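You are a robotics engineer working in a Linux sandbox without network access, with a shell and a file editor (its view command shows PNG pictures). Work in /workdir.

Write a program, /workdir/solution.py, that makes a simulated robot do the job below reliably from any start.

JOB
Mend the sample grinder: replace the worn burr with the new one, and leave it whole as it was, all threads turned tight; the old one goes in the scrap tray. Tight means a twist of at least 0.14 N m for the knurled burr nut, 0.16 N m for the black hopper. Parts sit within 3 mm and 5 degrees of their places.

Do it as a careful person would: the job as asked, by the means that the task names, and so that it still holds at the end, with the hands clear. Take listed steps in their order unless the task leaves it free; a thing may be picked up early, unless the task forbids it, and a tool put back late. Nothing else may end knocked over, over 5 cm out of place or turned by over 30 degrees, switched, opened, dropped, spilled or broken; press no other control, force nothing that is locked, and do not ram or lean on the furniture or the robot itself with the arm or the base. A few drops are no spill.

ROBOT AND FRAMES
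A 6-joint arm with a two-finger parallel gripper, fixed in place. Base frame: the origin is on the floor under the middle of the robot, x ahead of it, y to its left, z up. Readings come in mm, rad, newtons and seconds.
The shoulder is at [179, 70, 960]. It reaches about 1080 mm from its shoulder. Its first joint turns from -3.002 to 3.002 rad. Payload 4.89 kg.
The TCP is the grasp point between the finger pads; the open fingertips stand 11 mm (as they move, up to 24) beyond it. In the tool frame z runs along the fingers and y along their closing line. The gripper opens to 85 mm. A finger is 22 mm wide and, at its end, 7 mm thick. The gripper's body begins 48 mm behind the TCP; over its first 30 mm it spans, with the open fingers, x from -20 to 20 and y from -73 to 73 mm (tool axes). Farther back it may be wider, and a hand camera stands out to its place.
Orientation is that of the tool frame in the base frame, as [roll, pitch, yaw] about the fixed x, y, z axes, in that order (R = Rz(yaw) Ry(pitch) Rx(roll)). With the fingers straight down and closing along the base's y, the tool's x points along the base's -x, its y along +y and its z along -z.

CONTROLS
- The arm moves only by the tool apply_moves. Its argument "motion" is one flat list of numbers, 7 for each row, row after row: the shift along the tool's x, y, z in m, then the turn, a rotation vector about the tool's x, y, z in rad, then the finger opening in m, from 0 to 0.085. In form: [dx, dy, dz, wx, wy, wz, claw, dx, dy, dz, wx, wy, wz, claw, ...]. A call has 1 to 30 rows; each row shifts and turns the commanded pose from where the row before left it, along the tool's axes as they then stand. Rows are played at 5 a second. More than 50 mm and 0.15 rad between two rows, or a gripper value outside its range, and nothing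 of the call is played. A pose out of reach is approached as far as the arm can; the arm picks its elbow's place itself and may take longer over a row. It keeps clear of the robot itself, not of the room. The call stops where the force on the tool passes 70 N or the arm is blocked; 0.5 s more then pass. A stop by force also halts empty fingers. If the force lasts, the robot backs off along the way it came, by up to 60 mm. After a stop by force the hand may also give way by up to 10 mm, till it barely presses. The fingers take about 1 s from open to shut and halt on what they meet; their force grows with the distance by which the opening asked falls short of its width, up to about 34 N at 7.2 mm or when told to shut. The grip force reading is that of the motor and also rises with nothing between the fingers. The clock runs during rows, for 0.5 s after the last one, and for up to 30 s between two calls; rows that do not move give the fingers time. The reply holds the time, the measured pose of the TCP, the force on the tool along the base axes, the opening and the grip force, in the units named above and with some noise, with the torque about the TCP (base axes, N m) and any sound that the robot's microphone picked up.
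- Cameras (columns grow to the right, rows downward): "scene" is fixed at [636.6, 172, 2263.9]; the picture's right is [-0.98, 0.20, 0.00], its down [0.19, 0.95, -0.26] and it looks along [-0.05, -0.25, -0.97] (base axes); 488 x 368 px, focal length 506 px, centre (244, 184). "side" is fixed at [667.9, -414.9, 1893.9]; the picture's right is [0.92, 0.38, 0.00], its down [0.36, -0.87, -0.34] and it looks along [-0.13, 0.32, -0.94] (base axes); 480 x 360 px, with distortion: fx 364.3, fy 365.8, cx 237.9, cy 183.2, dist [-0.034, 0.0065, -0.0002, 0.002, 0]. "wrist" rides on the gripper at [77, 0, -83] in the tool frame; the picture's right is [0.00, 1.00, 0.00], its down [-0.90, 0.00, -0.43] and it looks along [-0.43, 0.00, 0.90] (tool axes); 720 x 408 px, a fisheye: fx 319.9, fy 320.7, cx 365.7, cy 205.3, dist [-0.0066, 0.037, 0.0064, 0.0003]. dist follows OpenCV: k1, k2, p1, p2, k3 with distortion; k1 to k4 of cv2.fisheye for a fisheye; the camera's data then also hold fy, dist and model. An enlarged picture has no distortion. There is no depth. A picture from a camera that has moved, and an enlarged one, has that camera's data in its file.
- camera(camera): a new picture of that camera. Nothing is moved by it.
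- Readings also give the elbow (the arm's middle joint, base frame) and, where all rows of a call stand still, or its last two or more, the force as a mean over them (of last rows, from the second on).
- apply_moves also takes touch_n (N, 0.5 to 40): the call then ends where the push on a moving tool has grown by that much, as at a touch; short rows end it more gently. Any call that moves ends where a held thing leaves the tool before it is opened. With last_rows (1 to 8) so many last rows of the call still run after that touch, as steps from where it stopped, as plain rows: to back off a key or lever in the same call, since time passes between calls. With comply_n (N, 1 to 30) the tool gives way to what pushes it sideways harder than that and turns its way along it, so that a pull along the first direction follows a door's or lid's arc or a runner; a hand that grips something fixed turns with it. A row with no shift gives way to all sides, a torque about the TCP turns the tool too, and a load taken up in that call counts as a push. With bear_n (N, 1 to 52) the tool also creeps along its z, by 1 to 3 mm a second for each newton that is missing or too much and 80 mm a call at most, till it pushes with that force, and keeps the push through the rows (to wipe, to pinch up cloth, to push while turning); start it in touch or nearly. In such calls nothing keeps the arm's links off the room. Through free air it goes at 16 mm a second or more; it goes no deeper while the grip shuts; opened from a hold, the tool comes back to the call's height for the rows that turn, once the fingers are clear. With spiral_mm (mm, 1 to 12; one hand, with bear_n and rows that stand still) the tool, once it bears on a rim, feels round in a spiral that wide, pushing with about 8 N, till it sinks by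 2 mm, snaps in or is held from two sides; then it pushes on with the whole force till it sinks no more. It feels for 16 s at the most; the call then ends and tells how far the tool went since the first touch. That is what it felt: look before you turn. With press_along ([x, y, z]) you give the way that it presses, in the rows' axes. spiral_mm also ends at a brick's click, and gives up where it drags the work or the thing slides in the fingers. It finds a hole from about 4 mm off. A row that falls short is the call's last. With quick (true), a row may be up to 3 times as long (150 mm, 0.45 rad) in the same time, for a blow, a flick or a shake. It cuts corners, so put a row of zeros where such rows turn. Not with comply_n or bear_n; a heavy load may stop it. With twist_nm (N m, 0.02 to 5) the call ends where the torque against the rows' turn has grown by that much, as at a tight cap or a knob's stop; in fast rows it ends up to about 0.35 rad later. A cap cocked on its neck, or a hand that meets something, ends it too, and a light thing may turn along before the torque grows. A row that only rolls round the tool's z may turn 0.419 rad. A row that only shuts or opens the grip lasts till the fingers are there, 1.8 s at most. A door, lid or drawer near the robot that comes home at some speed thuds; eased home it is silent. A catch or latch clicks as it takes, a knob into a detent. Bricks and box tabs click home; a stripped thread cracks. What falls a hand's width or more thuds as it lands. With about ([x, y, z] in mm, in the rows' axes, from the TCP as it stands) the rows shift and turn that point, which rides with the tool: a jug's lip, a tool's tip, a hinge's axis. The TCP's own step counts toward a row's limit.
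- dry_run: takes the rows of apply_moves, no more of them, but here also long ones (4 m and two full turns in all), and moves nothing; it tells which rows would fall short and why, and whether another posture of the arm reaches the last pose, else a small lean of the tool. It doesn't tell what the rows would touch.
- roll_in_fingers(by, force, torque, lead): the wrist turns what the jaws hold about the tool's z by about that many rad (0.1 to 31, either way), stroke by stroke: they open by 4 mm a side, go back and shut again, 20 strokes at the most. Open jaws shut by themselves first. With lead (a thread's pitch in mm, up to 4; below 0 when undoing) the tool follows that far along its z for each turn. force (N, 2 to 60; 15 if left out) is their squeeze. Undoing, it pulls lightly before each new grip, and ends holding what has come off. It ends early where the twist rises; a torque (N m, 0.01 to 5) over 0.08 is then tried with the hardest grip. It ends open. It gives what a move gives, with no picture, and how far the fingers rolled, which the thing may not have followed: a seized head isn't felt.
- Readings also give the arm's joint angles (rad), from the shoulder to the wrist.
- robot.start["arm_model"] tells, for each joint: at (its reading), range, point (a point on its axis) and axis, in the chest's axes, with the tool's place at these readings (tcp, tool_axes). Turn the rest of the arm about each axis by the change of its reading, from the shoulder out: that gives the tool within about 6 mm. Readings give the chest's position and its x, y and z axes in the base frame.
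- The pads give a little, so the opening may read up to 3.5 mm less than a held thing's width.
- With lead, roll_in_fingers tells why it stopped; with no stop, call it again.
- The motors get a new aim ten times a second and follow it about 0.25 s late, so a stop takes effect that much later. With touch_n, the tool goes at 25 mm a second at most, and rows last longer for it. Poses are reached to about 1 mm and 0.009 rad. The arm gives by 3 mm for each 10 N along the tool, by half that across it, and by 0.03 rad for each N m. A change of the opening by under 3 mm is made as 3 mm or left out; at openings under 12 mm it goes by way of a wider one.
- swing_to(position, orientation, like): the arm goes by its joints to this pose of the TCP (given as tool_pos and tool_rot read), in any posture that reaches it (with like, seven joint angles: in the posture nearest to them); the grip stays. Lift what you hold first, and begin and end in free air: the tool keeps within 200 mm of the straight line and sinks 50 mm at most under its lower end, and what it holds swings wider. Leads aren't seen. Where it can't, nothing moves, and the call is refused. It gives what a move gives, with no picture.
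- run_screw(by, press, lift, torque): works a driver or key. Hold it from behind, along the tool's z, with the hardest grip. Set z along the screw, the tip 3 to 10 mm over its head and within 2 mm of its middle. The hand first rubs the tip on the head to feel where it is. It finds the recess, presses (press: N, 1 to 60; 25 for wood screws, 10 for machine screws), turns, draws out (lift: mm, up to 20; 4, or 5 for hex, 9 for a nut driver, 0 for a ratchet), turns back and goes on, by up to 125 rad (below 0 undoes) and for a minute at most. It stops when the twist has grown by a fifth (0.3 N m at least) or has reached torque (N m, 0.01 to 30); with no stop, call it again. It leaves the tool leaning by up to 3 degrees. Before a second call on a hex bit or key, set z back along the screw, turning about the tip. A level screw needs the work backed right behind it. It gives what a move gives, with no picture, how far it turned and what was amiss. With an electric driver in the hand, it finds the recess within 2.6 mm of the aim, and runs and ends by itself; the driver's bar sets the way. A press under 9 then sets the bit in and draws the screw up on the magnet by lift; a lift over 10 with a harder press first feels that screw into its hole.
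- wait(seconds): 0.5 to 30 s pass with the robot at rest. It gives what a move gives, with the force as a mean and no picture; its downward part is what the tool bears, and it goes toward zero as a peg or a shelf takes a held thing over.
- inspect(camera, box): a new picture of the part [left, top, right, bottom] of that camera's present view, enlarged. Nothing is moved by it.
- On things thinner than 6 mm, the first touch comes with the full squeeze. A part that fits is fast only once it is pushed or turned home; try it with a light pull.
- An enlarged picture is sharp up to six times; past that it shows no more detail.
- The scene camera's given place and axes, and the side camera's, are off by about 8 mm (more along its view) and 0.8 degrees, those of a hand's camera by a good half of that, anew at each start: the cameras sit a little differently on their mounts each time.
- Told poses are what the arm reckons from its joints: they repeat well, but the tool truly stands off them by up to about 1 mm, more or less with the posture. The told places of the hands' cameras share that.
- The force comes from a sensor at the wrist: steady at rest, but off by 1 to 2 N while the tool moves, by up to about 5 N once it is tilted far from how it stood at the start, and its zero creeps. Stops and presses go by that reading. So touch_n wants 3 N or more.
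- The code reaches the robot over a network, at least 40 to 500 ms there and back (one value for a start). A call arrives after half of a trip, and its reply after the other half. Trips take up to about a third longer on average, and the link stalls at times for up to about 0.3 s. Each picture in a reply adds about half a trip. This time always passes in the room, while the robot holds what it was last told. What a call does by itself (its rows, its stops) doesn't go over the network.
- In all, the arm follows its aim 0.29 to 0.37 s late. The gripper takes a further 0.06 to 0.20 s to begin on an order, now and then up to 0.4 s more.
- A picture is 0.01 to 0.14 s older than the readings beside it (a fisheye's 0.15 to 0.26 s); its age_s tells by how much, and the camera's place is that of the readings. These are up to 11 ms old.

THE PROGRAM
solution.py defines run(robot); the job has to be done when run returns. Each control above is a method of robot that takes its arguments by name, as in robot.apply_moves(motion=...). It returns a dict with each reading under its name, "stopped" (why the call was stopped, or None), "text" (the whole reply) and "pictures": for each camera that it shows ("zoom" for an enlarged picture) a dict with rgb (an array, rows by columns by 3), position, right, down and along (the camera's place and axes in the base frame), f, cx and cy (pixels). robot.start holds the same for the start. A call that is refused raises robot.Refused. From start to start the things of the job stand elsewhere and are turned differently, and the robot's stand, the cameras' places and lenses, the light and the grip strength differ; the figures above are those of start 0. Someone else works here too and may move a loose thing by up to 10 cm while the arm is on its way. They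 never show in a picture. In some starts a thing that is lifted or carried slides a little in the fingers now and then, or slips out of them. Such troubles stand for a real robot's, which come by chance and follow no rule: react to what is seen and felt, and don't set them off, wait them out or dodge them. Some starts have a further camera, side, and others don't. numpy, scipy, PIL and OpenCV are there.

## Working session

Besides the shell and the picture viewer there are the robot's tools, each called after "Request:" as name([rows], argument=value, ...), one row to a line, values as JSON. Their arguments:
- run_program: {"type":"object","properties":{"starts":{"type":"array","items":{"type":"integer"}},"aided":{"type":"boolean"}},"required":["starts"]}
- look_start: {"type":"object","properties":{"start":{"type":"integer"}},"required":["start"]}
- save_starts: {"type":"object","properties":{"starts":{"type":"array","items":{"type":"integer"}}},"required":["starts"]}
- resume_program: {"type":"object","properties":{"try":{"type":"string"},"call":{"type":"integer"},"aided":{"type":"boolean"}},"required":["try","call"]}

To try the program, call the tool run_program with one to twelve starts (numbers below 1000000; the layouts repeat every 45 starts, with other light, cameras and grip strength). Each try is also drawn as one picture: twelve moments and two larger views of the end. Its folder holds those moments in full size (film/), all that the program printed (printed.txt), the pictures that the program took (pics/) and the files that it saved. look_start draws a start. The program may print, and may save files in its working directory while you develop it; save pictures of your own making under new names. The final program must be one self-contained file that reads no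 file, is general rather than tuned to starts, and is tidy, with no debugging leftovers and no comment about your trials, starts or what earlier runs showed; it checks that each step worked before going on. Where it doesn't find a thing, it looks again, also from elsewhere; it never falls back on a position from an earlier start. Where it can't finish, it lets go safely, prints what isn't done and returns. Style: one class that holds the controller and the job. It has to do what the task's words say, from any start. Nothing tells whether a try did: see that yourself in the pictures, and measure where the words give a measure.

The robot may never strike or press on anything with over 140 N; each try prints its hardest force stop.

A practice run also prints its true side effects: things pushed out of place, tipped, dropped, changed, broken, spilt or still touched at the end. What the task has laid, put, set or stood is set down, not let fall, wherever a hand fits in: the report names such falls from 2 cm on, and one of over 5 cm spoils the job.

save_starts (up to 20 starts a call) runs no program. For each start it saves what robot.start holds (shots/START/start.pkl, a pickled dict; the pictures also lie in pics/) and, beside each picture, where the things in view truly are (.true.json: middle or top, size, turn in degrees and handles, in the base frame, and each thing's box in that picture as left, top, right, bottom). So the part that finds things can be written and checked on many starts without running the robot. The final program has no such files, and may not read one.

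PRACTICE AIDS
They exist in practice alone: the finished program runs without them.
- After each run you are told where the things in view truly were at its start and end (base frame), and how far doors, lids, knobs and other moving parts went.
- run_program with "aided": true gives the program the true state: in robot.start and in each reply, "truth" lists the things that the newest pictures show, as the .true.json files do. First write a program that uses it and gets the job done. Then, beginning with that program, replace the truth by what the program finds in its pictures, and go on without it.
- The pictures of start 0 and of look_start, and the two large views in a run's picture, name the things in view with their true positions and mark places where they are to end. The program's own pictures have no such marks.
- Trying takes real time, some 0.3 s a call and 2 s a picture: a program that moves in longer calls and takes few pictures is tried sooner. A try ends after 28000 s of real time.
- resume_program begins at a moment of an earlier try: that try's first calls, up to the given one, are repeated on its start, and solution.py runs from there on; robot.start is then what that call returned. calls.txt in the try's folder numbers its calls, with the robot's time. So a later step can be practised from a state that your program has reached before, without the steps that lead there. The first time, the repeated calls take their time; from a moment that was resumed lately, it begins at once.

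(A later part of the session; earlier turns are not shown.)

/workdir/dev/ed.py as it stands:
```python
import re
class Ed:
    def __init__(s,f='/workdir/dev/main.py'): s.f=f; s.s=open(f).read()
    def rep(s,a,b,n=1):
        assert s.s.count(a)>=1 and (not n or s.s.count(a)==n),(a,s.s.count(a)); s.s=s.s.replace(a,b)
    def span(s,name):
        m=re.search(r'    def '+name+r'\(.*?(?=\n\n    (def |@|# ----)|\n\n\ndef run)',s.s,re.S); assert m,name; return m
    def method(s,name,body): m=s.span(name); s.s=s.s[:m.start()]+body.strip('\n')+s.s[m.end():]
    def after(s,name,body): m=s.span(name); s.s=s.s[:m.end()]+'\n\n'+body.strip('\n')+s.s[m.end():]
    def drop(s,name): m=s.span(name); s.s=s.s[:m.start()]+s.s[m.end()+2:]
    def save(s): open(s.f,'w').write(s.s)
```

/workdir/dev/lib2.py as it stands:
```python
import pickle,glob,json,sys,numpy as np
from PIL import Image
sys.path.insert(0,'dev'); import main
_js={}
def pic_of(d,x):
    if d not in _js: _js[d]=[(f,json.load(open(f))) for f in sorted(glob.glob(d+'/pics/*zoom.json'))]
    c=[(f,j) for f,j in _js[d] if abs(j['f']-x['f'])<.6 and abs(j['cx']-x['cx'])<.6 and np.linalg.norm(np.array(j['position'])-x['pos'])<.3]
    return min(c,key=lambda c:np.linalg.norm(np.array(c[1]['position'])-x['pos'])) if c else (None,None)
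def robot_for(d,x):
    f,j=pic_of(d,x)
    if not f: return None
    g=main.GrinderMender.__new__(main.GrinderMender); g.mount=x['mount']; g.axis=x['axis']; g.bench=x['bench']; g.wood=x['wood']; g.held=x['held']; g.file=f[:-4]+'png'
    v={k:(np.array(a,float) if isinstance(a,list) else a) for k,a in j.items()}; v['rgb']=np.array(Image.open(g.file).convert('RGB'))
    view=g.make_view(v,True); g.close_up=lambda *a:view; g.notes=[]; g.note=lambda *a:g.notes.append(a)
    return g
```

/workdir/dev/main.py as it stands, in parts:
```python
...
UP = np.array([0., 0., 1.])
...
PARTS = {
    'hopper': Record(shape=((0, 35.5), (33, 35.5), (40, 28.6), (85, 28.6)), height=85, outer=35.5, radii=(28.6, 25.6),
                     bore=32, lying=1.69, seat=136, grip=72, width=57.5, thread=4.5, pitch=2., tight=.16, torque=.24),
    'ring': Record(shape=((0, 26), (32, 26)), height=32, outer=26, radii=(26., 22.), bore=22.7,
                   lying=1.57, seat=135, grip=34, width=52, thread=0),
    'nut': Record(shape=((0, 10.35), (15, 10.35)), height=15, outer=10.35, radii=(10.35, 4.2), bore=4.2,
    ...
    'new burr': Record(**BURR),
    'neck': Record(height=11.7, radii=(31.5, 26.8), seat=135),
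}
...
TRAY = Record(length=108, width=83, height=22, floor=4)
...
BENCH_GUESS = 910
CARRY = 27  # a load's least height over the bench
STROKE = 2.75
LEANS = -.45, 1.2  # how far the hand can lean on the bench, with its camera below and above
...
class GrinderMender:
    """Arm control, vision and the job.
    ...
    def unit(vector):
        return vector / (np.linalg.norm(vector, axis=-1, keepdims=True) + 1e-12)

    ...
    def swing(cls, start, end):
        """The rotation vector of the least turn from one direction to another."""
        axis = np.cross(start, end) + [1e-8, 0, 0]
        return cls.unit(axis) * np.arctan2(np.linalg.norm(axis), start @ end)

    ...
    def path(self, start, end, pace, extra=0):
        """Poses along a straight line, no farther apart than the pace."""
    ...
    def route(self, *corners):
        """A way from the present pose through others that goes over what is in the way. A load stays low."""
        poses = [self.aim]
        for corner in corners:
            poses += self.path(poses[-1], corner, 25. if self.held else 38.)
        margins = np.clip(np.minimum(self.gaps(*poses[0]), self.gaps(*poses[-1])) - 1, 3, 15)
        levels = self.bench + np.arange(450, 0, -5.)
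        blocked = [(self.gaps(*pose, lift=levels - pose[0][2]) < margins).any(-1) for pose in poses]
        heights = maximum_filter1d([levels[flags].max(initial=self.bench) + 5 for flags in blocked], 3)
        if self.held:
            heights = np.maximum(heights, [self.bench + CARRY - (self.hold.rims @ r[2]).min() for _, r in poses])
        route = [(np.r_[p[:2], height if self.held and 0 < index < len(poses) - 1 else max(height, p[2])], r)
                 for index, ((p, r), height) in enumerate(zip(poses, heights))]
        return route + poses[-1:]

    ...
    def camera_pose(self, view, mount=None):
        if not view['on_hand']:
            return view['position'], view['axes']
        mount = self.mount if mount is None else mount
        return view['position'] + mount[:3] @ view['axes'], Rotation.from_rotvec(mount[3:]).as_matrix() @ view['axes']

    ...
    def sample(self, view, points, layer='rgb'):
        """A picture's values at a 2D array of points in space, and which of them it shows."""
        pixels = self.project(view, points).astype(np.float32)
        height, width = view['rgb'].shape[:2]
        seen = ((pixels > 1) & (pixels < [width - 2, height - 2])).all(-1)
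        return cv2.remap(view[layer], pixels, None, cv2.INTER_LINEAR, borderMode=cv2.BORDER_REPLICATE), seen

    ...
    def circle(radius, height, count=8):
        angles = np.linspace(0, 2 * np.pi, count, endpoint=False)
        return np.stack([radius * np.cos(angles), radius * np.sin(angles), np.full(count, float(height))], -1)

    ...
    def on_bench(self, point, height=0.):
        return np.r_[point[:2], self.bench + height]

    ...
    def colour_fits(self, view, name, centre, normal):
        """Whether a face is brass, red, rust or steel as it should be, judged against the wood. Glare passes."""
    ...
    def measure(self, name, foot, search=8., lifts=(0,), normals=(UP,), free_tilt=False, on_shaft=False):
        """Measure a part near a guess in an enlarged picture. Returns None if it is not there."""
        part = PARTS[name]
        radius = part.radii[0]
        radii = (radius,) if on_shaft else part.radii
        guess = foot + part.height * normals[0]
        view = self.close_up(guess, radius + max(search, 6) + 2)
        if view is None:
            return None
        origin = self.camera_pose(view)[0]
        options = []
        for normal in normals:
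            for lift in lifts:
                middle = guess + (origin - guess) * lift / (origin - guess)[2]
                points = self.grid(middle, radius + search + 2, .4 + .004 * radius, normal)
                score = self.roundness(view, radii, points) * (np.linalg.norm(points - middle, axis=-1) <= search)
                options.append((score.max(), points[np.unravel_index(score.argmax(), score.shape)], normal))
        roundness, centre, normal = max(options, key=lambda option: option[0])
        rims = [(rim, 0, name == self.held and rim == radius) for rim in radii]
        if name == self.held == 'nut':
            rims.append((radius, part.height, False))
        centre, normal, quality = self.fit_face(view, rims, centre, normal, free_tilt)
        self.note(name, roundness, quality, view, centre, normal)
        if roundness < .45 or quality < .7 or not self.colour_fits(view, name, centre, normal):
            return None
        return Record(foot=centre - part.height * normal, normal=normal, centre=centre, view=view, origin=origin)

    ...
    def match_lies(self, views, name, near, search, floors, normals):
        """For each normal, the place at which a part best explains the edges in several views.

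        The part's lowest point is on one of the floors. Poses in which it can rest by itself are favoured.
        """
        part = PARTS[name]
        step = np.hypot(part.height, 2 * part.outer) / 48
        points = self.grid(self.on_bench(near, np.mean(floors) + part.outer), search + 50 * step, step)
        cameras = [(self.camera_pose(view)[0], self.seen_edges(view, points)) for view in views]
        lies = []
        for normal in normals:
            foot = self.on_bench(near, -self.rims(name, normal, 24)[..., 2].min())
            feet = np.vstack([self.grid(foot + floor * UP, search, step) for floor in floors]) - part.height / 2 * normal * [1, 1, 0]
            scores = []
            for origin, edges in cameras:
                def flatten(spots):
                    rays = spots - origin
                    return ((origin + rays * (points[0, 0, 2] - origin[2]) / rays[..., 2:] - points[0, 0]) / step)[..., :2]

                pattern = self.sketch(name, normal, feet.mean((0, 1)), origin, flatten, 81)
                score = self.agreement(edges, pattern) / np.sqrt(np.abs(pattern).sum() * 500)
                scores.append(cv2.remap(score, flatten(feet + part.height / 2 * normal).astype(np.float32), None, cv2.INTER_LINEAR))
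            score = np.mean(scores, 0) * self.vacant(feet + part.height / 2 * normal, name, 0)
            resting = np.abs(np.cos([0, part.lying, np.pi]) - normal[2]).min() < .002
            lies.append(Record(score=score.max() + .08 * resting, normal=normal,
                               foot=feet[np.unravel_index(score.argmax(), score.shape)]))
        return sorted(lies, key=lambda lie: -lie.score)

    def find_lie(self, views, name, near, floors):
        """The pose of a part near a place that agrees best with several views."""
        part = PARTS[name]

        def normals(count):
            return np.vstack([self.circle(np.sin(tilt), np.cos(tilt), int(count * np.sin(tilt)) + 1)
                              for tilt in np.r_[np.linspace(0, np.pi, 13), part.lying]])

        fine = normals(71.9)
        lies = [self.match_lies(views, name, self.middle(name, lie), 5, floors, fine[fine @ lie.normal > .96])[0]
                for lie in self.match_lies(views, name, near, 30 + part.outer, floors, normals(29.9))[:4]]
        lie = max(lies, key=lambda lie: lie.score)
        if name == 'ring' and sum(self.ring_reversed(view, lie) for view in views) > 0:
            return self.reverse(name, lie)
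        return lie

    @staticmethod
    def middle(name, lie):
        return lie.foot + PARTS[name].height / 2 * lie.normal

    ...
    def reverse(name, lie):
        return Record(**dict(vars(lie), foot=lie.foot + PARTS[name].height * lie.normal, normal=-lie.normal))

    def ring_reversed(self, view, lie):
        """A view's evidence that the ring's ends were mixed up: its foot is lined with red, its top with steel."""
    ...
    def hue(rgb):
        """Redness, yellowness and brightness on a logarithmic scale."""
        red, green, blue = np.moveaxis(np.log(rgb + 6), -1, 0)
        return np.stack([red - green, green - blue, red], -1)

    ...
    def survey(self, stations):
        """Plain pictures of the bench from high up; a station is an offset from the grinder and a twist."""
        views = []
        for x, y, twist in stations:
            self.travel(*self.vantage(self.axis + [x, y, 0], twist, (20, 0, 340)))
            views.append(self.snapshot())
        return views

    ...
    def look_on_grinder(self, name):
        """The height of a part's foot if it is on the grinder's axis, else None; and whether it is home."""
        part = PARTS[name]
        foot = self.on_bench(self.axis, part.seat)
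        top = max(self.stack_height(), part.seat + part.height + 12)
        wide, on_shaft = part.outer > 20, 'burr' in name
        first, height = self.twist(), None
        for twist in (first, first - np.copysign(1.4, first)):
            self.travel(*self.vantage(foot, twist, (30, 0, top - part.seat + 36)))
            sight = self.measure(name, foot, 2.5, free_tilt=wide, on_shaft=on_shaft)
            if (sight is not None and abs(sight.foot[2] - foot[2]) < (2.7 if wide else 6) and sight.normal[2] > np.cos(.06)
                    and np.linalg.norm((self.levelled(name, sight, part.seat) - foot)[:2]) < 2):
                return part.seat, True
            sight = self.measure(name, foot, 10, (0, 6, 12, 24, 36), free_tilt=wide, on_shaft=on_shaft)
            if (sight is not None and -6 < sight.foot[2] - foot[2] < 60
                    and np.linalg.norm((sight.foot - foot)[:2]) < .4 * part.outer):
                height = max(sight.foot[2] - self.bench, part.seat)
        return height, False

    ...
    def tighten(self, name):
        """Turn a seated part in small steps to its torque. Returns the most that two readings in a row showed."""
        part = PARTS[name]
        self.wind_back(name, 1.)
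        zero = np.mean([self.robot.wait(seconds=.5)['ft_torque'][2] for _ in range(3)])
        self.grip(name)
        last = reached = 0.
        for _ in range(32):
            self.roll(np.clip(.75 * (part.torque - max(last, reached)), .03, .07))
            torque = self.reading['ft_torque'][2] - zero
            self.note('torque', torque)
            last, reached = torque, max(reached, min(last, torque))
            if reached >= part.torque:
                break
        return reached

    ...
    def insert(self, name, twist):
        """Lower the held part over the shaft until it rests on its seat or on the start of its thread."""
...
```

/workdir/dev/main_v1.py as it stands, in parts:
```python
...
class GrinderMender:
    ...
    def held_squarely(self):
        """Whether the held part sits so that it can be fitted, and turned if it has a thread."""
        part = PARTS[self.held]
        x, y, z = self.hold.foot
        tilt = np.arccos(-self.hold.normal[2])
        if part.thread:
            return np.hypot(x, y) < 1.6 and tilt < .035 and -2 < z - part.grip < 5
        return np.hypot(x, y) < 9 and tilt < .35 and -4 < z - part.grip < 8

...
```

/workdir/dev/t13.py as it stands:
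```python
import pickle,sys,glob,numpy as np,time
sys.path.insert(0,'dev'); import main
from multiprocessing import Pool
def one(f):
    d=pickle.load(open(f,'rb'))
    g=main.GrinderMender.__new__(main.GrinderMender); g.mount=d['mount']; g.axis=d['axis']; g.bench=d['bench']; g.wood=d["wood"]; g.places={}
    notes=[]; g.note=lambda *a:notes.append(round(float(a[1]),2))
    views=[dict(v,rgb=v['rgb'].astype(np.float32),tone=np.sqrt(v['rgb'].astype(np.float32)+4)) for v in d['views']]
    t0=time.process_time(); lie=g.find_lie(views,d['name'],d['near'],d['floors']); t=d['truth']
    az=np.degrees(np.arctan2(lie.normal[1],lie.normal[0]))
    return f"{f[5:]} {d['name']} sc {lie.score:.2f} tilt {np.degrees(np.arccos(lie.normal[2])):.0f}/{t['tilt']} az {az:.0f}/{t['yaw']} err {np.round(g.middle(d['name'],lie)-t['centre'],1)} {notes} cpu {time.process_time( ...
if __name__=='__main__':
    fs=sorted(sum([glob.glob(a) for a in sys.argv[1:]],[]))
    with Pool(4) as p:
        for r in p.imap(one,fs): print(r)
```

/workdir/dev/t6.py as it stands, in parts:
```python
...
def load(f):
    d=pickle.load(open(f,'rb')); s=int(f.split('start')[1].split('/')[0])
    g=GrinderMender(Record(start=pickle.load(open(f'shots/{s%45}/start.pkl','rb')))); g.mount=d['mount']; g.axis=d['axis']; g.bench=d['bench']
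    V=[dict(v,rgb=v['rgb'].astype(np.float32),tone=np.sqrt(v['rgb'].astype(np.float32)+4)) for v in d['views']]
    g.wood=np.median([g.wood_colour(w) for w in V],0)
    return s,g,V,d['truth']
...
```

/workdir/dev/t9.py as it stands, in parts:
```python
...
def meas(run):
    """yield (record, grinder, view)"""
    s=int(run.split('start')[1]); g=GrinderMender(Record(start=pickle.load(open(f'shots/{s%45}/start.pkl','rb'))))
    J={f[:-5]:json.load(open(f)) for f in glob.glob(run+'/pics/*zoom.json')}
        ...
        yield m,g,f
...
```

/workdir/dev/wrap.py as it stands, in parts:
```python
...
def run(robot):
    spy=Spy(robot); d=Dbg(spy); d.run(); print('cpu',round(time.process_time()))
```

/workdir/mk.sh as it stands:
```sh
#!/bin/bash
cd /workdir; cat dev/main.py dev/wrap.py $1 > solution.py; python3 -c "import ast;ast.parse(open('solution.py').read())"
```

View /workdir/m.png

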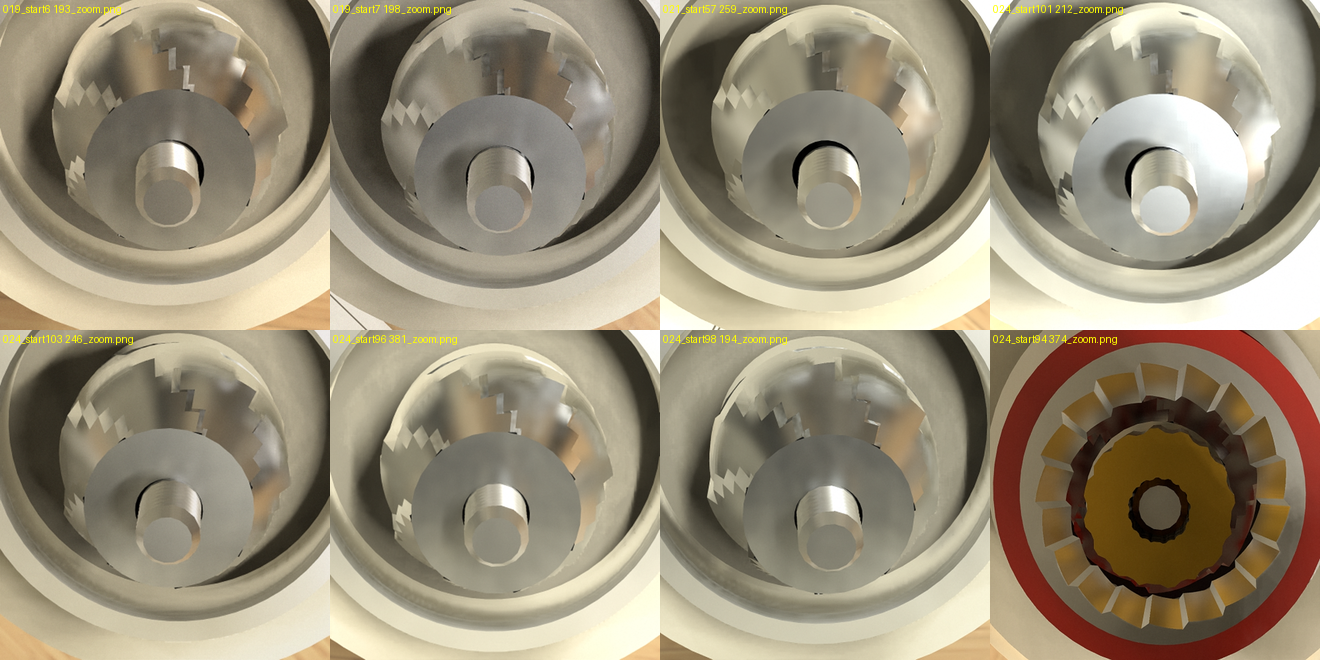

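```bash
cd /workdir && cat > dev/t23.py <<'E'
import sys; sys.path.insert(0,'dev')
from lib2 import *
from multiprocessing import Pool
def one(d):
    out=[]
    try: m=pickle.load(open(d+'/meas.pkl','rb')); ax=pickle.load(open(d+'/survey.pkl','rb'))['axis']
    except Exception: return out
    for x in m:
        t=x['truth']
        if x['name']=='neck' and np.hypot(*(x['c']-ax)[:2])<15:
            g=robot_for(d,x)
            if not g: continue
            for radii in ((31.5,26.8),(26.8,),(26.6,),(27.,)):
                main.PARTS['neck'].radii=radii; g.measure('neck',g.on_bench(x['axis']+[2,-3,0],135)); _,r,q,v,c,n=g.notes[-1]
                e=c-x['axis']-[0,0,146.7]; ray=c-x['pos']; lev=e-ray*e[2]/ray[2]
                out.append((('neck',radii),r,q,np.hypot(*lev[:2]),e[2]))
        if x['name']=='new burr' and t and t['tilt']==0 and abs(t['centre'][2]-1065)<2 and not x['held']:
            g=robot_for(d,x)
            if not g: continue
            for rad,lifts in ((11.45,(0,)),(11.45,(0,-3,3)),(11.2,(0,)),(11.2,(0,-3,3)),(11.7,(0,))):
                main.PARTS['new burr'].radii=(rad,4.35); g.measure('new burr',g.on_bench(x['axis'],143),2.5,lifts,on_shaft=True); _,r,q,v,c,n=g.notes[-1]
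                e=c-x['axis']-[0,0,167]; ray=c-x['pos']; lev=e-ray*e[2]/ray[2]
                out.append((('burr',rad,lifts),r,q,np.hypot(*lev[:2]),e[2]))
    return out
if __name__=='__main__':
    ds=sorted(sum([glob.glob(a) for a in sys.argv[1:]],[]))
    with Pool(4) as p: res=sum(p.map(one,ds),[])
    for k in dict.fromkeys(r[0] for r in res):
        r,q,xy,z=np.array([a[1:] for a in res if a[0]==k]).T
        print(k,len(r),'r',np.percentile(r,[0,5,50]).round(2),'q',np.percentile(q,[0,5,50]).round(2),'xy',np.percentile(xy,[50,95,100]).round(1),'z',np.percentile(z,[0,5,50,95,100]).round(1))
E
python3 dev/t23.py 'runs/019_*' 'runs/020_*' 'runs/021_*' 'runs/024_*'
```

```text
('neck', (31.5, 26.8)) 156 r [0.65 0.69 0.86] q [0.6  0.63 0.98] xy [0.3 4.5 6. ] z [-9.  -3.  -1.3 -0.5  0.2]
('neck', (26.8,)) 156 r [0.68 0.71 0.93] q [0.76 0.9  1.  ] xy [0.3 0.7 1.3] z [-8.1  1.2  2.1  3.6  4. ]
('neck', (26.6,)) 156 r [0.66 0.7  0.92] q [0.72 0.76 1.  ] xy [0.4 1.6 1.8] z [-6.2 -2.9  2.8  3.8  5.5]
('neck', (27.0,)) 156 r [0.69 0.71 0.95] q [0.76 0.91 1.  ] xy [0.3 0.7 1.1] z [-4.3  0.2  1.1  1.9  2.3]
('burr', 11.45, (0,)) 43 r [0.5  0.51 0.7 ] q [0.69 0.74 0.92] xy [0.6 1.1 1.2] z [-3.7 -3.6 -2.5  4.1  4.6]
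('burr', 11.45, (0, -3, 3)) 43 r [0.53 0.54 0.74] q [0.69 0.72 0.94] xy [0.6 1.1 1.3] z [-3.8 -3.7 -2.6  4.2  4.6]
('burr', 11.2, (0,)) 43 r [0.54 0.55 0.73] q [0.68 0.78 0.93] xy [0.6 1.1 1.2] z [-0.9 -0.8  0.2  4.6  7.4]
('burr', 11.2, (0, -3, 3)) 43 r [0.54 0.55 0.76] q [0.68 0.78 0.93] xy [0.6 1.1 1.2] z [-0.9 -0.8  0.2  4.6  7.4]
('burr', 11.7, (0,)) 43 r [0.44 0.49 0.69] q [0.64 0.68 0.91] xy [0.6 1.2 1.5] z [-6.7 -6.6 -4.9  2.   6.1]
```

```bash
cd /workdir && cat > dev/t24.py <<'E'
import sys; sys.path.insert(0,'dev')
from lib2 import *
from multiprocessing import Pool
def one(d):
    out=[]
    try: m=pickle.load(open(d+'/meas.pkl','rb')); ax=pickle.load(open(d+'/survey.pkl','rb'))['axis']
    except Exception: return out
    ns=[x for x in m if x['name']=='neck']
    if len(ns)!=3: return out
    for i in (1,2):
        x=ns[i]; g=robot_for(d,x)
        if not g: continue
        for key,a in (('home',(2.5,(0,))),('wide',(10,(0,6,12,24,36)))):
            g.measure('new burr',g.on_bench(x['axis'],143),*a,on_shaft=True); _,r,q,v,c,n=g.notes[-1]
            e=c-x['axis']-[0,0,167]
            out.append(((i,key),r,q,np.hypot(*e[:2]),e[2]))
    return out
if __name__=='__main__':
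    ds=sorted(sum([glob.glob(a) for a in sys.argv[1:]],[]))
    with Pool(4) as p: res=sum(p.map(one,ds),[])
    for k in dict.fromkeys(r[0] for r in res):
        r,q,xy,z=np.array([a[1:] for a in res if a[0]==k]).T
        print(k,len(r),'r',np.percentile(r,[0,5,50,95,100]).round(2),'q',np.percentile(q,[0,5,50,95,100]).round(2),'xy',np.percentile(xy,[0,50,100]).round(1),'z',np.percentile(z,[0,50,100]).round(1))
E
python3 dev/t24.py 'runs/019_*' 'runs/020_*' 'runs/021_*' 'runs/024_*'
```

```text
(1, 'home') 35 r [0.26 0.26 0.28 0.35 0.39] q [0. 0. 1. 1. 1.] xy [ 0.9  2.9 13. ] z [ -4.   18.5 132.1]
(1, 'wide') 35 r [0.82 0.83 0.89 0.95 0.96] q [0.98 1.   1.   1.   1.  ] xy [ 1.4  4.  10.8] z [17.3 20.4 23.4]
(2, 'home') 35 r [0.39 0.4  0.56 0.83 0.85] q [0.66 0.68 0.97 1.   1.  ] xy [0.1 0.7 1.3] z [-4.3 -3.1 10.3]
(2, 'wide') 35 r [0.6  0.61 0.69 0.83 0.85] q [0.61 0.62 0.85 1.   1.  ] xy [0.3 3.5 8.9] z [-4.3 30.6 44.2]
```

```bash
cd /workdir && cat > dev/t25.py <<'E'
import pickle,sys,glob,numpy as np,collections
sys.path.insert(0,'dev'); import main
G=collections.defaultdict(list)
for f in sorted(glob.glob('runs/0*/lie*.pkl')):
    d=pickle.load(open(f,'rb')); t=d['truth']
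    if not t or d['name']=='hopper' or 'wood' not in d: continue
    g=main.GrinderMender.__new__(main.GrinderMender); g.mount=d['mount']; g.axis=d['axis']; g.bench=d['bench']; g.wood=d["wood"]
    lie=main.Record(**d['lie']); name=d['name']; P=main.PARTS[name]
    if lie.score<.45: continue
    ok=np.linalg.norm(g.middle(name,lie)-t['centre'])<7
    v=0
    for w in d['views']:
        w=dict(w,rgb=w['rgb'].astype(np.float32))
        end=lie.foot+P.height*lie.normal*((g.camera_pose(w)[0]-g.middle(name,lie))@lie.normal>0)
        v+=bool(g.colour_fits(w,name,end,lie.normal))
    G[name,bool(ok)].append(f"{v}" if ok and v>=3 else f"[{v} {f[5:-4]} t{t['tilt']} s{lie.score:.2f}]")
for k,v in sorted(G.items()): print(k,*v)
E
python3 dev/t25.py
```

```text
('new burr', True) 4 4 3 4 [0 018_start4/lie0090 t110 s0.55] [0 018_start4/lie0100 t110 s0.56] 4 4 4 4 4 [0 021_start92/lie0204 t110 s0.58] [1 021_start92/lie0221 t110 s0.55] 4 4
('nut', True) 4 4 4 4 4 4 [2 018_start10/lie0134 t90 s0.72] 4 [2 018_start10/lie0173 t90 s0.73] [2 018_start10/lie0185 t90 s0.74] 4 3 4 [2 018_start5/lie0182 t90 s0.69] [2 018_start5/lie0193 t90 s0.68] 4 4 4 4 [2 021_start60/lie0157 t90 s0.72] 4 4 4 4 4 4 4 4 4 4 4 4 4 3 4 4 4 4 4 4
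('ring', False) [1 024_start101/lie0294 t0 s0.68] [0 024_start101/lie0315 t0 s0.68] [1 024_start101/lie0336 t0 s0.67] [0 024_start101/lie0357 t0 s0.68] [1 024_start101/lie0378 t0 s0.67]
('ring', True) 4 4 4 4 4 4 4 4 4 4 4 4 4 3 4 4 4 4 4 4 4 4 4 4 4 4 4 4 4 4
('worn burr', False) [4 021_start58/lie0183 t0 s0.77] [4 021_start58/lie0204 t0 s0.93]
('worn burr', True) [2 019_start3/lie0185 t110 s0.70] 4
```

```bash
cd /workdir && grep -h DROP runs/021_*/log.txt runs/024_*/log.txt | sed 's/^ *[0-9]* *[0-9.]* DROP //' | sort | awk '{printf "%s;  ", $0} NR%2==0{print ""}'; echo; echo real; grep -B1 -A6 "held thing left" runs/019_*/log.txt runs/020_*/log.txt | grep -E "held thing| lie | m " | cut -c6-175
```

```text
hopper from (-0 -0 266) to (-0 1 183) tilt 0;  hopper from (-0 0 248) to (-0 0 183) tilt 0;  
hopper from (-131 -114 100) to (-6 -97 34) tilt 97;  hopper from (0 0 257) to (-0 0 183) tilt 0;  
hopper from (0 0 265) to (-1 -2 183) tilt 0;  hopper from (0 0 266) to (1 1 184) tilt 0;  
hopper from (1 -0 258) to (-0 0 183) tilt 0;  hopper from (102 105 110) to (81 139 42) tilt 0;  
hopper from (125 -72 210) to (154 8 34) tilt 96;  hopper from (131 76 185) to (109 74 42) tilt 0;  
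hopper from (149 1 185) to (103 -7 38) tilt 84;  hopper from (18 10 270) to (133 67 44) tilt 76;  
hopper from (48 192 99) to (88 141 42) tilt 0;  hopper from (54 -31 270) to (156 -70 42) tilt 0;  
new burr from (-0 1 219) to (-120 84 12) tilt 0;  new burr from (-108 207 47) to (-110 206 12) tilt 0;  
new burr from (-3 202 48) to (-2 203 12) tilt 0;  new burr from (142 0 136) to (172 -13 18) tilt 110;  
new burr from (213 173 47) to (213 172 12) tilt 0;  nut from (-1 -0 209) to (-0 -2 182) tilt 0;  
nut from (-108 -121 53) to (-102 -126 8) tilt 0;  nut from (-122 71 127) to (-107 63 7) tilt 0;  
nut from (-159 -18 75) to (-138 10 10) tilt 90;  nut from (-161 -10 74) to (-156 -46 9) tilt 90;  
nut from (-55 158 54) to (-57 149 7) tilt 180;  nut from (0 -1 218) to (-13 25 153) tilt 180;  
nut from (125 -72 110) to (115 -67 7) tilt 0;  nut from (143 -71 70) to (143 -75 7) tilt 0;  
nut from (162 -12 75) to (159 -29 7) tilt 0;  nut from (62 -36 215) to (82 -101 7) tilt 180;  
nut from (71 -41 215) to (128 -71 10) tilt 90;  ring from (-1 0 231) to (-87 128 16) tilt 0;  
ring from (-144 0 170) to (-111 1 16) tilt 0;  ring from (-155 71 80) to (-153 74 16) tilt 0;  
ring from (-180 -48 61) to (-154 -75 16) tilt 0;  ring from (-83 147 61) to (-82 156 16) tilt 0;  
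ring from (0 0 208) to (0 -0 151) tilt 0;  ring from (0 0 228) to (1 0 151) tilt 0;  
ring from (103 -0 190) to (126 16 16) tilt 0;  ring from (25 180 58) to (13 180 16) tilt 0;  
ring from (82 0 230) to (125 -4 16) tilt 180;  worn burr from (-0 -0 217) to (-0 -1 155) tilt 0;  
worn burr from (0 -0 217) to (0 -0 155) tilt 0;  worn burr from (133 0 143) to (104 -36 12) tilt 0;  
worn burr from (154 -39 55) to (-0 -0 155) tilt 0;  worn burr from (245 47 55) to (254 47 16) tilt 0;  
worn burr from (35 -20 220) to (1 -0 155) tilt 0;  
real
019_start19/log.txt- 158  350.2    m nut r=0.88 q=1.00 c=(548.5 -507.1 923.6) n=(0.0 0.0) err(0.5 -0.1 -0.9) truetilt 0 (0.10 0.94)True
019_start19/log.txt: 163  361.0    ~ {} stopped in row 7: the held thing left the tool p (637.4 -534.4 999.5) F (0.0 -0.1 0.6) op 11.7
019_start19/log.txt- 168  368.2    m nut r=0.89 q=1.00 c=(584.6 -535.0 922.9) n=(0.0 0.0) err(0.6 -0.0 -1.6) truetilt 0 (0.10 0.92)True
019_start3/log.txt: 125  265.4    ~ {} heard: thud | stopped in row 9: the held thing left the tool p (672.2 -303.3 1079.4) F (0.0 -0.1 -0.1) op 23.7
019_start7/log.txt:  68  130.7    ~ {} stopped in row 6: the held thing left the tool p (648.6 -361.6 1137.6) F (-0.9 -0.7 -0.3) op 41.1
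019_start7/log.txt-  72  135.5    m ring r=0.96 q=0.98 c=(649.2 -361.7 1077.1) n=(0.2 -0.0) err(0.1 0.4 0.1) truetilt 0 (0.88 -0.13)True
019_start7/log.txt-  74  137.3    m nut r=0.90 q=0.93 c=(648.7 -362.1 1091.5) n=(0.0 0.0) err(-0.3 0.9 -0.0) truetilt 0 (0.06 0.79)True
019_start9/log.txt:  67  133.7    ~ {} heard: thud | stopped in row 13: the held thing left the tool p (676.2 -464.1 1044.8) F (0.0 0.1 0.2) op 42.8
019_start9/log.txt- 290  567.8    m hopper r=0.88 q=1.00 c=(603.6 -417.8 994.4) n=(0.0 0.0) err(0.6 0.2 -0.1) truetilt 0 (-0.15 -0.25)True
019_start9/log.txt: 295  580.3    ~ {} stopped in row 10: the held thing left the tool p (693.4 -476.2 1064.7) F (-0.8 0.4 -0.1) op 48.8
019_start9/log.txt- 300  586.7    m hopper r=0.84 q=0.98 c=(672.7 -438.1 995.3) n=(0.0 0.0) err(0.7 -0.1 0.8) truetilt 0 (-0.17 -0.27)True
020_start45/log.txt- 245  533.5    m hopper r=0.89 q=1.00 c=(784.3 -310.4 995.4) n=(0.0 0.0) err(-0.7 0.6 0.9) truetilt 0 (-0.16 -0.26)True
020_start45/log.txt: 250  547.2    ~ {} stopped in row 9: the held thing left the tool p (738.8 -339.7 1060.6) F (0.3 -0.5 -1.5) op 48.7
020_start45/log.txt- 255  554.6    m hopper r=0.82 q=0.97 c=(753.8 -334.0 996.1) n=(0.0 0.0) err(-0.2 1.0 1.6) truetilt 0 (-0.16 -0.26)True
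```

```bash
cd /workdir && cat > dev/tq.sh <<'E'
for d in "$@"; do echo -n "$(basename $d): "; grep -E "> tighten|\. torque" $d/log.txt | sed 's/^ *[0-9]* *[0-9.]* *//' | tr '\n' ' ' | sed 's/\. torque (0\?//g; s/0\?)//g; s/> tighten/|/g; s/\(\.[0-9][0-9]\)[0-9]/\1/g; s/  */ /g'| cut -c1-330; echo; done
E
bash dev/tq.sh runs/024_start{94,96,97,98,100,101,102,103}
```

```text
024_start94: | nut .24 .23 | hopper .14 .19 .21 .23 .25 .29 

024_start96: | nut .11 .13 .16 .22 .24 | hopper .16 .20 .22 .22 .24 .27 

024_start97: | nut .11 .15 .19 .22 .28 | hopper .21 .22 .23 .26 .31 

024_start98: | nut .07 .09 .12 .15 .15 .18 .22 .23 | hopper .16 .19 .20 .23 .26 .27 

024_start100: | nut .10 .14 .17 .18 .22 .23 | hopper .16 .19 .23 .24 .27 

024_start101: | nut .09 .13 .19 .19 .23 .20 .26 .28 

024_start102: | nut .12 .16 .19 .19 .20 .17 .15 .12 .12 .10 .10 .08 .06 .04 .01 .10 .14 .18 .24 .20 .30 .24 | hopper .15 .19 .22 .24 .26 

024_start103: | nut .10 .12 .17 .17 .22 .22 | hopper .17 .20 .23 .24 .25 
```

```bash
cd /workdir && for s in 95 104 105; do echo == $s; ls runs/024_start$s; tail -5 runs/024_start$s/log.txt | cut -c1-200; ls -l --time-style=full-iso runs/024_start$s/log.txt | cut -c30-; done; ls -l --time-style=full-iso runs/024_start*/log.txt | awk '{print $7,$9}'; nproc; free -g
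```

```text
== 95
lie0153.pkl
log.txt
meas.pkl
pics
printed.txt
solution.py
survey.pkl
 155  337.6    . tray (1.112)
 155  337.6 < find_tray tray (853.7 -302.6 931.9) 1.11 true [854.0, -300.0, 914.0]
 155  337.6 > pick worn burr
 155  337.6 > find_loose worn burr
 158  339.9    m worn burr r=0.86 q=0.97 c=(799.3 -371.3 930.0) n=(0.0 0.0) err(-0.7 -2.3 -4.0) truetilt 0 (0.25 0.39)True
 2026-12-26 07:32:13.498608023 +0000 runs/024_start95/log.txt
== 104
log.txt
meas.pkl
pics
printed.txt
solution.py
survey.pkl
 149  319.4 > clear_hand
 151  324.9 > fit new burr
 151  324.9 > pick new burr
 151  324.9 > find_loose new burr
 154  328.1    m new burr r=0.95 q=1.00 c=(680.4 -101.8 929.7) n=(0.0 0.0) err(1.4 1.2 -4.3) truetilt 0 (-0.22 -0.33)True
 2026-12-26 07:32:14.706837038 +0000 runs/024_start104/log.txt
== 105
lie0093.pkl
log.txt
meas.pkl
pics
printed.txt
solution.py
survey.pkl
 150  317.3 ! remove InterruptedError('the nut slipped out of the fingers')
 150  317.3 > clear_hand
 152  322.1 > remove nut
 152  322.1 > pick nut
 152  322.1 > find_loose nut
 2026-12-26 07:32:07.485206242 +0000 runs/024_start105/log.txt
07:49:56.964931769 runs/024_start100/log.txt
07:54:13.808942603 runs/024_start101/log.txt
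07:51:46.252936379 runs/024_start102/log.txt
07:54:24.980943074 runs/024_start103/log.txt
07:32:14.706837038 runs/024_start104/log.txt
07:32:07.485206242 runs/024_start105/log.txt
07:51:57.575368860 runs/024_start94/log.txt
07:32:13.498608023 runs/024_start95/log.txt
08:08:39.632979122 runs/024_start96/log.txt
07:49:20.146344059 runs/024_start97/log.txt
07:52:56.930902285 runs/024_start98/log.txt
07:47:17.528925045 runs/024_start99/log.txt
2
               total        used        free      shared  buff/cache   available
Mem:               3           0           2           0           1           3
Swap:              0           0           0
```

```bash
cd /workdir && cat /sys/fs/cgroup/memory.events /sys/fs/cgroup/memory.peak 2>/dev/null; dmesg 2>/dev/null | tail -5; tail -3 runs/024_start{95,104,105}/printed.txt; ls -l --time-style=full-iso runs/024_start95/pics | tail -3; du -sh runs; df -h /workdir | tail -1; /usr/bin/time -v python3 dev/t13.py runs/024_start95/lie0153.pkl 2>&1 | grep -E "Maximum res|lie0"
```

```text
-rw-r--r-- 1 agent agent 722686 1970-01-01 00:00:00.000000000 +0000 197_zoom.png
-rw-r--r-- 1 agent agent    202 1970-01-01 00:00:00.000000000 +0000 200_zoom.json
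-rw-r--r-- 1 agent agent 720038 1970-01-01 00:00:00.000000000 +0000 200_zoom.png
5.9G	runs
/dev/vda        252G  7.3G   74G   9% /tail: option used in invalid context -- 3
```

```bash
cd /workdir && cat > /tmp/e2.py <<'E'
import sys; sys.path.insert(0,'dev')
from ed import Ed
e=Ed()
e.rep("foot=feet[np.unravel_index(score.argmax(), score.shape)]))","foot=feet.reshape(-1, 3)[score.argmax()].copy()))")
e.rep("radii=(31.5, 26.8), seat=135","radii=(27.1,), seat=135")
e.rep("""        if roundness < .45 or quality < .7 or not self.colour_fits(view, name, centre, normal):
""","""        contrast = .8 if on_shaft else 1.
        if roundness < .45 * contrast or quality < .7 * contrast or not self.colour_fits(view, name, centre, normal):
""")
e.rep("""            sight = self.measure(name, foot, 10, (0, 6, 12, 24, 36), free_tilt=wide, on_shaft=on_shaft)
""","""            # The bare shaft's collar would pass for a burr that sits too high.
            sight = None if on_shaft else self.measure(name, foot, 10, (0, 6, 12, 24, 36), free_tilt=wide)
""")
e.rep("""        if name == 'ring' and sum(self.ring_reversed(view, lie) for view in views) > 0:
            return self.reverse(name, lie)
        return lie
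""","""        return self.checked_ring(views, lie) if name == 'ring' else lie
""")
e.method('ring_reversed','''
    def checked_ring(self, views, lie):
        """Judge the ring's pose by colour: both its ends are red, its foot is lined with red and its top with steel."""
        spokes = Rotation.from_rotvec(self.swing(UP, lie.normal)).apply(self.circle(19.5, 0, 36))
        red_ends = upside_down = 0
        for view in views:
            toward = self.unit(self.camera_pose(view)[0] - self.middle('ring', lie))
            facing = toward @ lie.normal
            end = lie.foot + (facing > 0) * PARTS['ring'].height * lie.normal
            lining = end + spokes[np.argsort(spokes @ toward)[:9]]
            red, yellow, _ = (self.hue(self.sample(view, lining[None])[0][0]) - self.wood).T
            red_ends += self.colour_fits(view, 'ring', end, lie.normal)
            upside_down += facing * (np.median(red - yellow) - .35)
        lie.score *= red_ends >= 2
        return self.reverse('ring', lie) if upside_down > 0 else lie
''')
e.rep("""            heights = np.maximum(heights, [self.bench + CARRY - (self.hold.rims @ r[2]).min() for _, r in poses])
""","""            part = PARTS[self.held]
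            least = max(TRAY.height + 5, part.height - part.grip + 25)
            heights = np.maximum(heights, [self.bench + least - (self.hold.rims @ r[2]).min() for _, r in poses])
""")
e.rep("CARRY = 27  # a load's least height over the bench\n","")
e.rep('''        """A way from the present pose through others that goes over what is in the way. A load stays low."""''',
'''        """A way from the present pose through others that goes over what is in the way.

        A load stays low, but above the tray, and so high that the fingers would pass over it if it fell.
        """''')
e.rep("""        last = reached = 0.
        for _ in range(32):""","""        last = reached = firm_steps = 0
        for _ in range(32):""")
e.rep("""            if reached >= part.torque:
                break
""","""            firm_steps += torque > part.tight + .04
            if reached >= part.torque or firm_steps > 6:
                break
""")
e.save()
E
python3 /tmp/e2.py && python3 dev/t26.py | tail -1 && python3 dev/t13.py 'runs/024_start101/lie02*.pkl' 'runs/021_start90/lie03*.pkl' 'runs/021_start90/lie04*.pkl' | cut -c1-150; grep -n "CARRY" dev/*.py | head
```

```text
lie 258 MB 16.5 s
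021_start90/lie0362.pkl ring sc 0.97 tilt 180/180 az -180/46.0 err [-0.6 -1.6  0.1] [] cpu 8
021_start90/lie0382.pkl ring sc 1.04 tilt 180/180 az -180/173.0 err [-1.1 -0.4  0.1] [] cpu 8
021_start90/lie0401.pkl ring sc 0.77 tilt 90/90 az -160/-69.0 err [-0.1 -1.1 -0. ] [] cpu 8
021_start90/lie0421.pkl ring sc 1.07 tilt 0/0 az 0/-1.0 err [-0.6 -0.7  0.1] [] cpu 8
024_start101/lie0294.pkl ring sc 0.00 tilt 0/0 az 0/-177.0 err [  84.7 -127.   131.7] [] cpu 13
dev/main_v4.py:38:CARRY = 27  # a load's least height over the bench
dev/main_v4.py:274:            heights = np.maximum(heights, [self.bench + CARRY - (self.hold.rims @ r[2]).min() for _, r in poses])
```

```bash
cd /workdir && cat > /tmp/e3.py <<'E'
import sys; sys.path.insert(0,'dev')
from ed import Ed
e=Ed()
e.rep("""        lie = max(lies, key=lambda lie: lie.score)
        return self.checked_ring(views, lie) if name == 'ring' else lie
""","""        return max((self.checked_ring(views, lie) if name == 'ring' else lie for lie in lies), key=lambda lie: lie.score)
""")
e.save()
E
python3 /tmp/e3.py; sed -i "s/print('cpu',round(time.process_time()))/import resource; spy.say('cpu',round(time.process_time()),'MB',resource.getrusage(0).ru_maxrss\/\/1024)/" dev/wrap.py; ./mk.sh; cp dev/main.py dev/main_v5.py; rm -rf runs/00* runs/01[0-5]*/pics
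```

```text
(no output)
```

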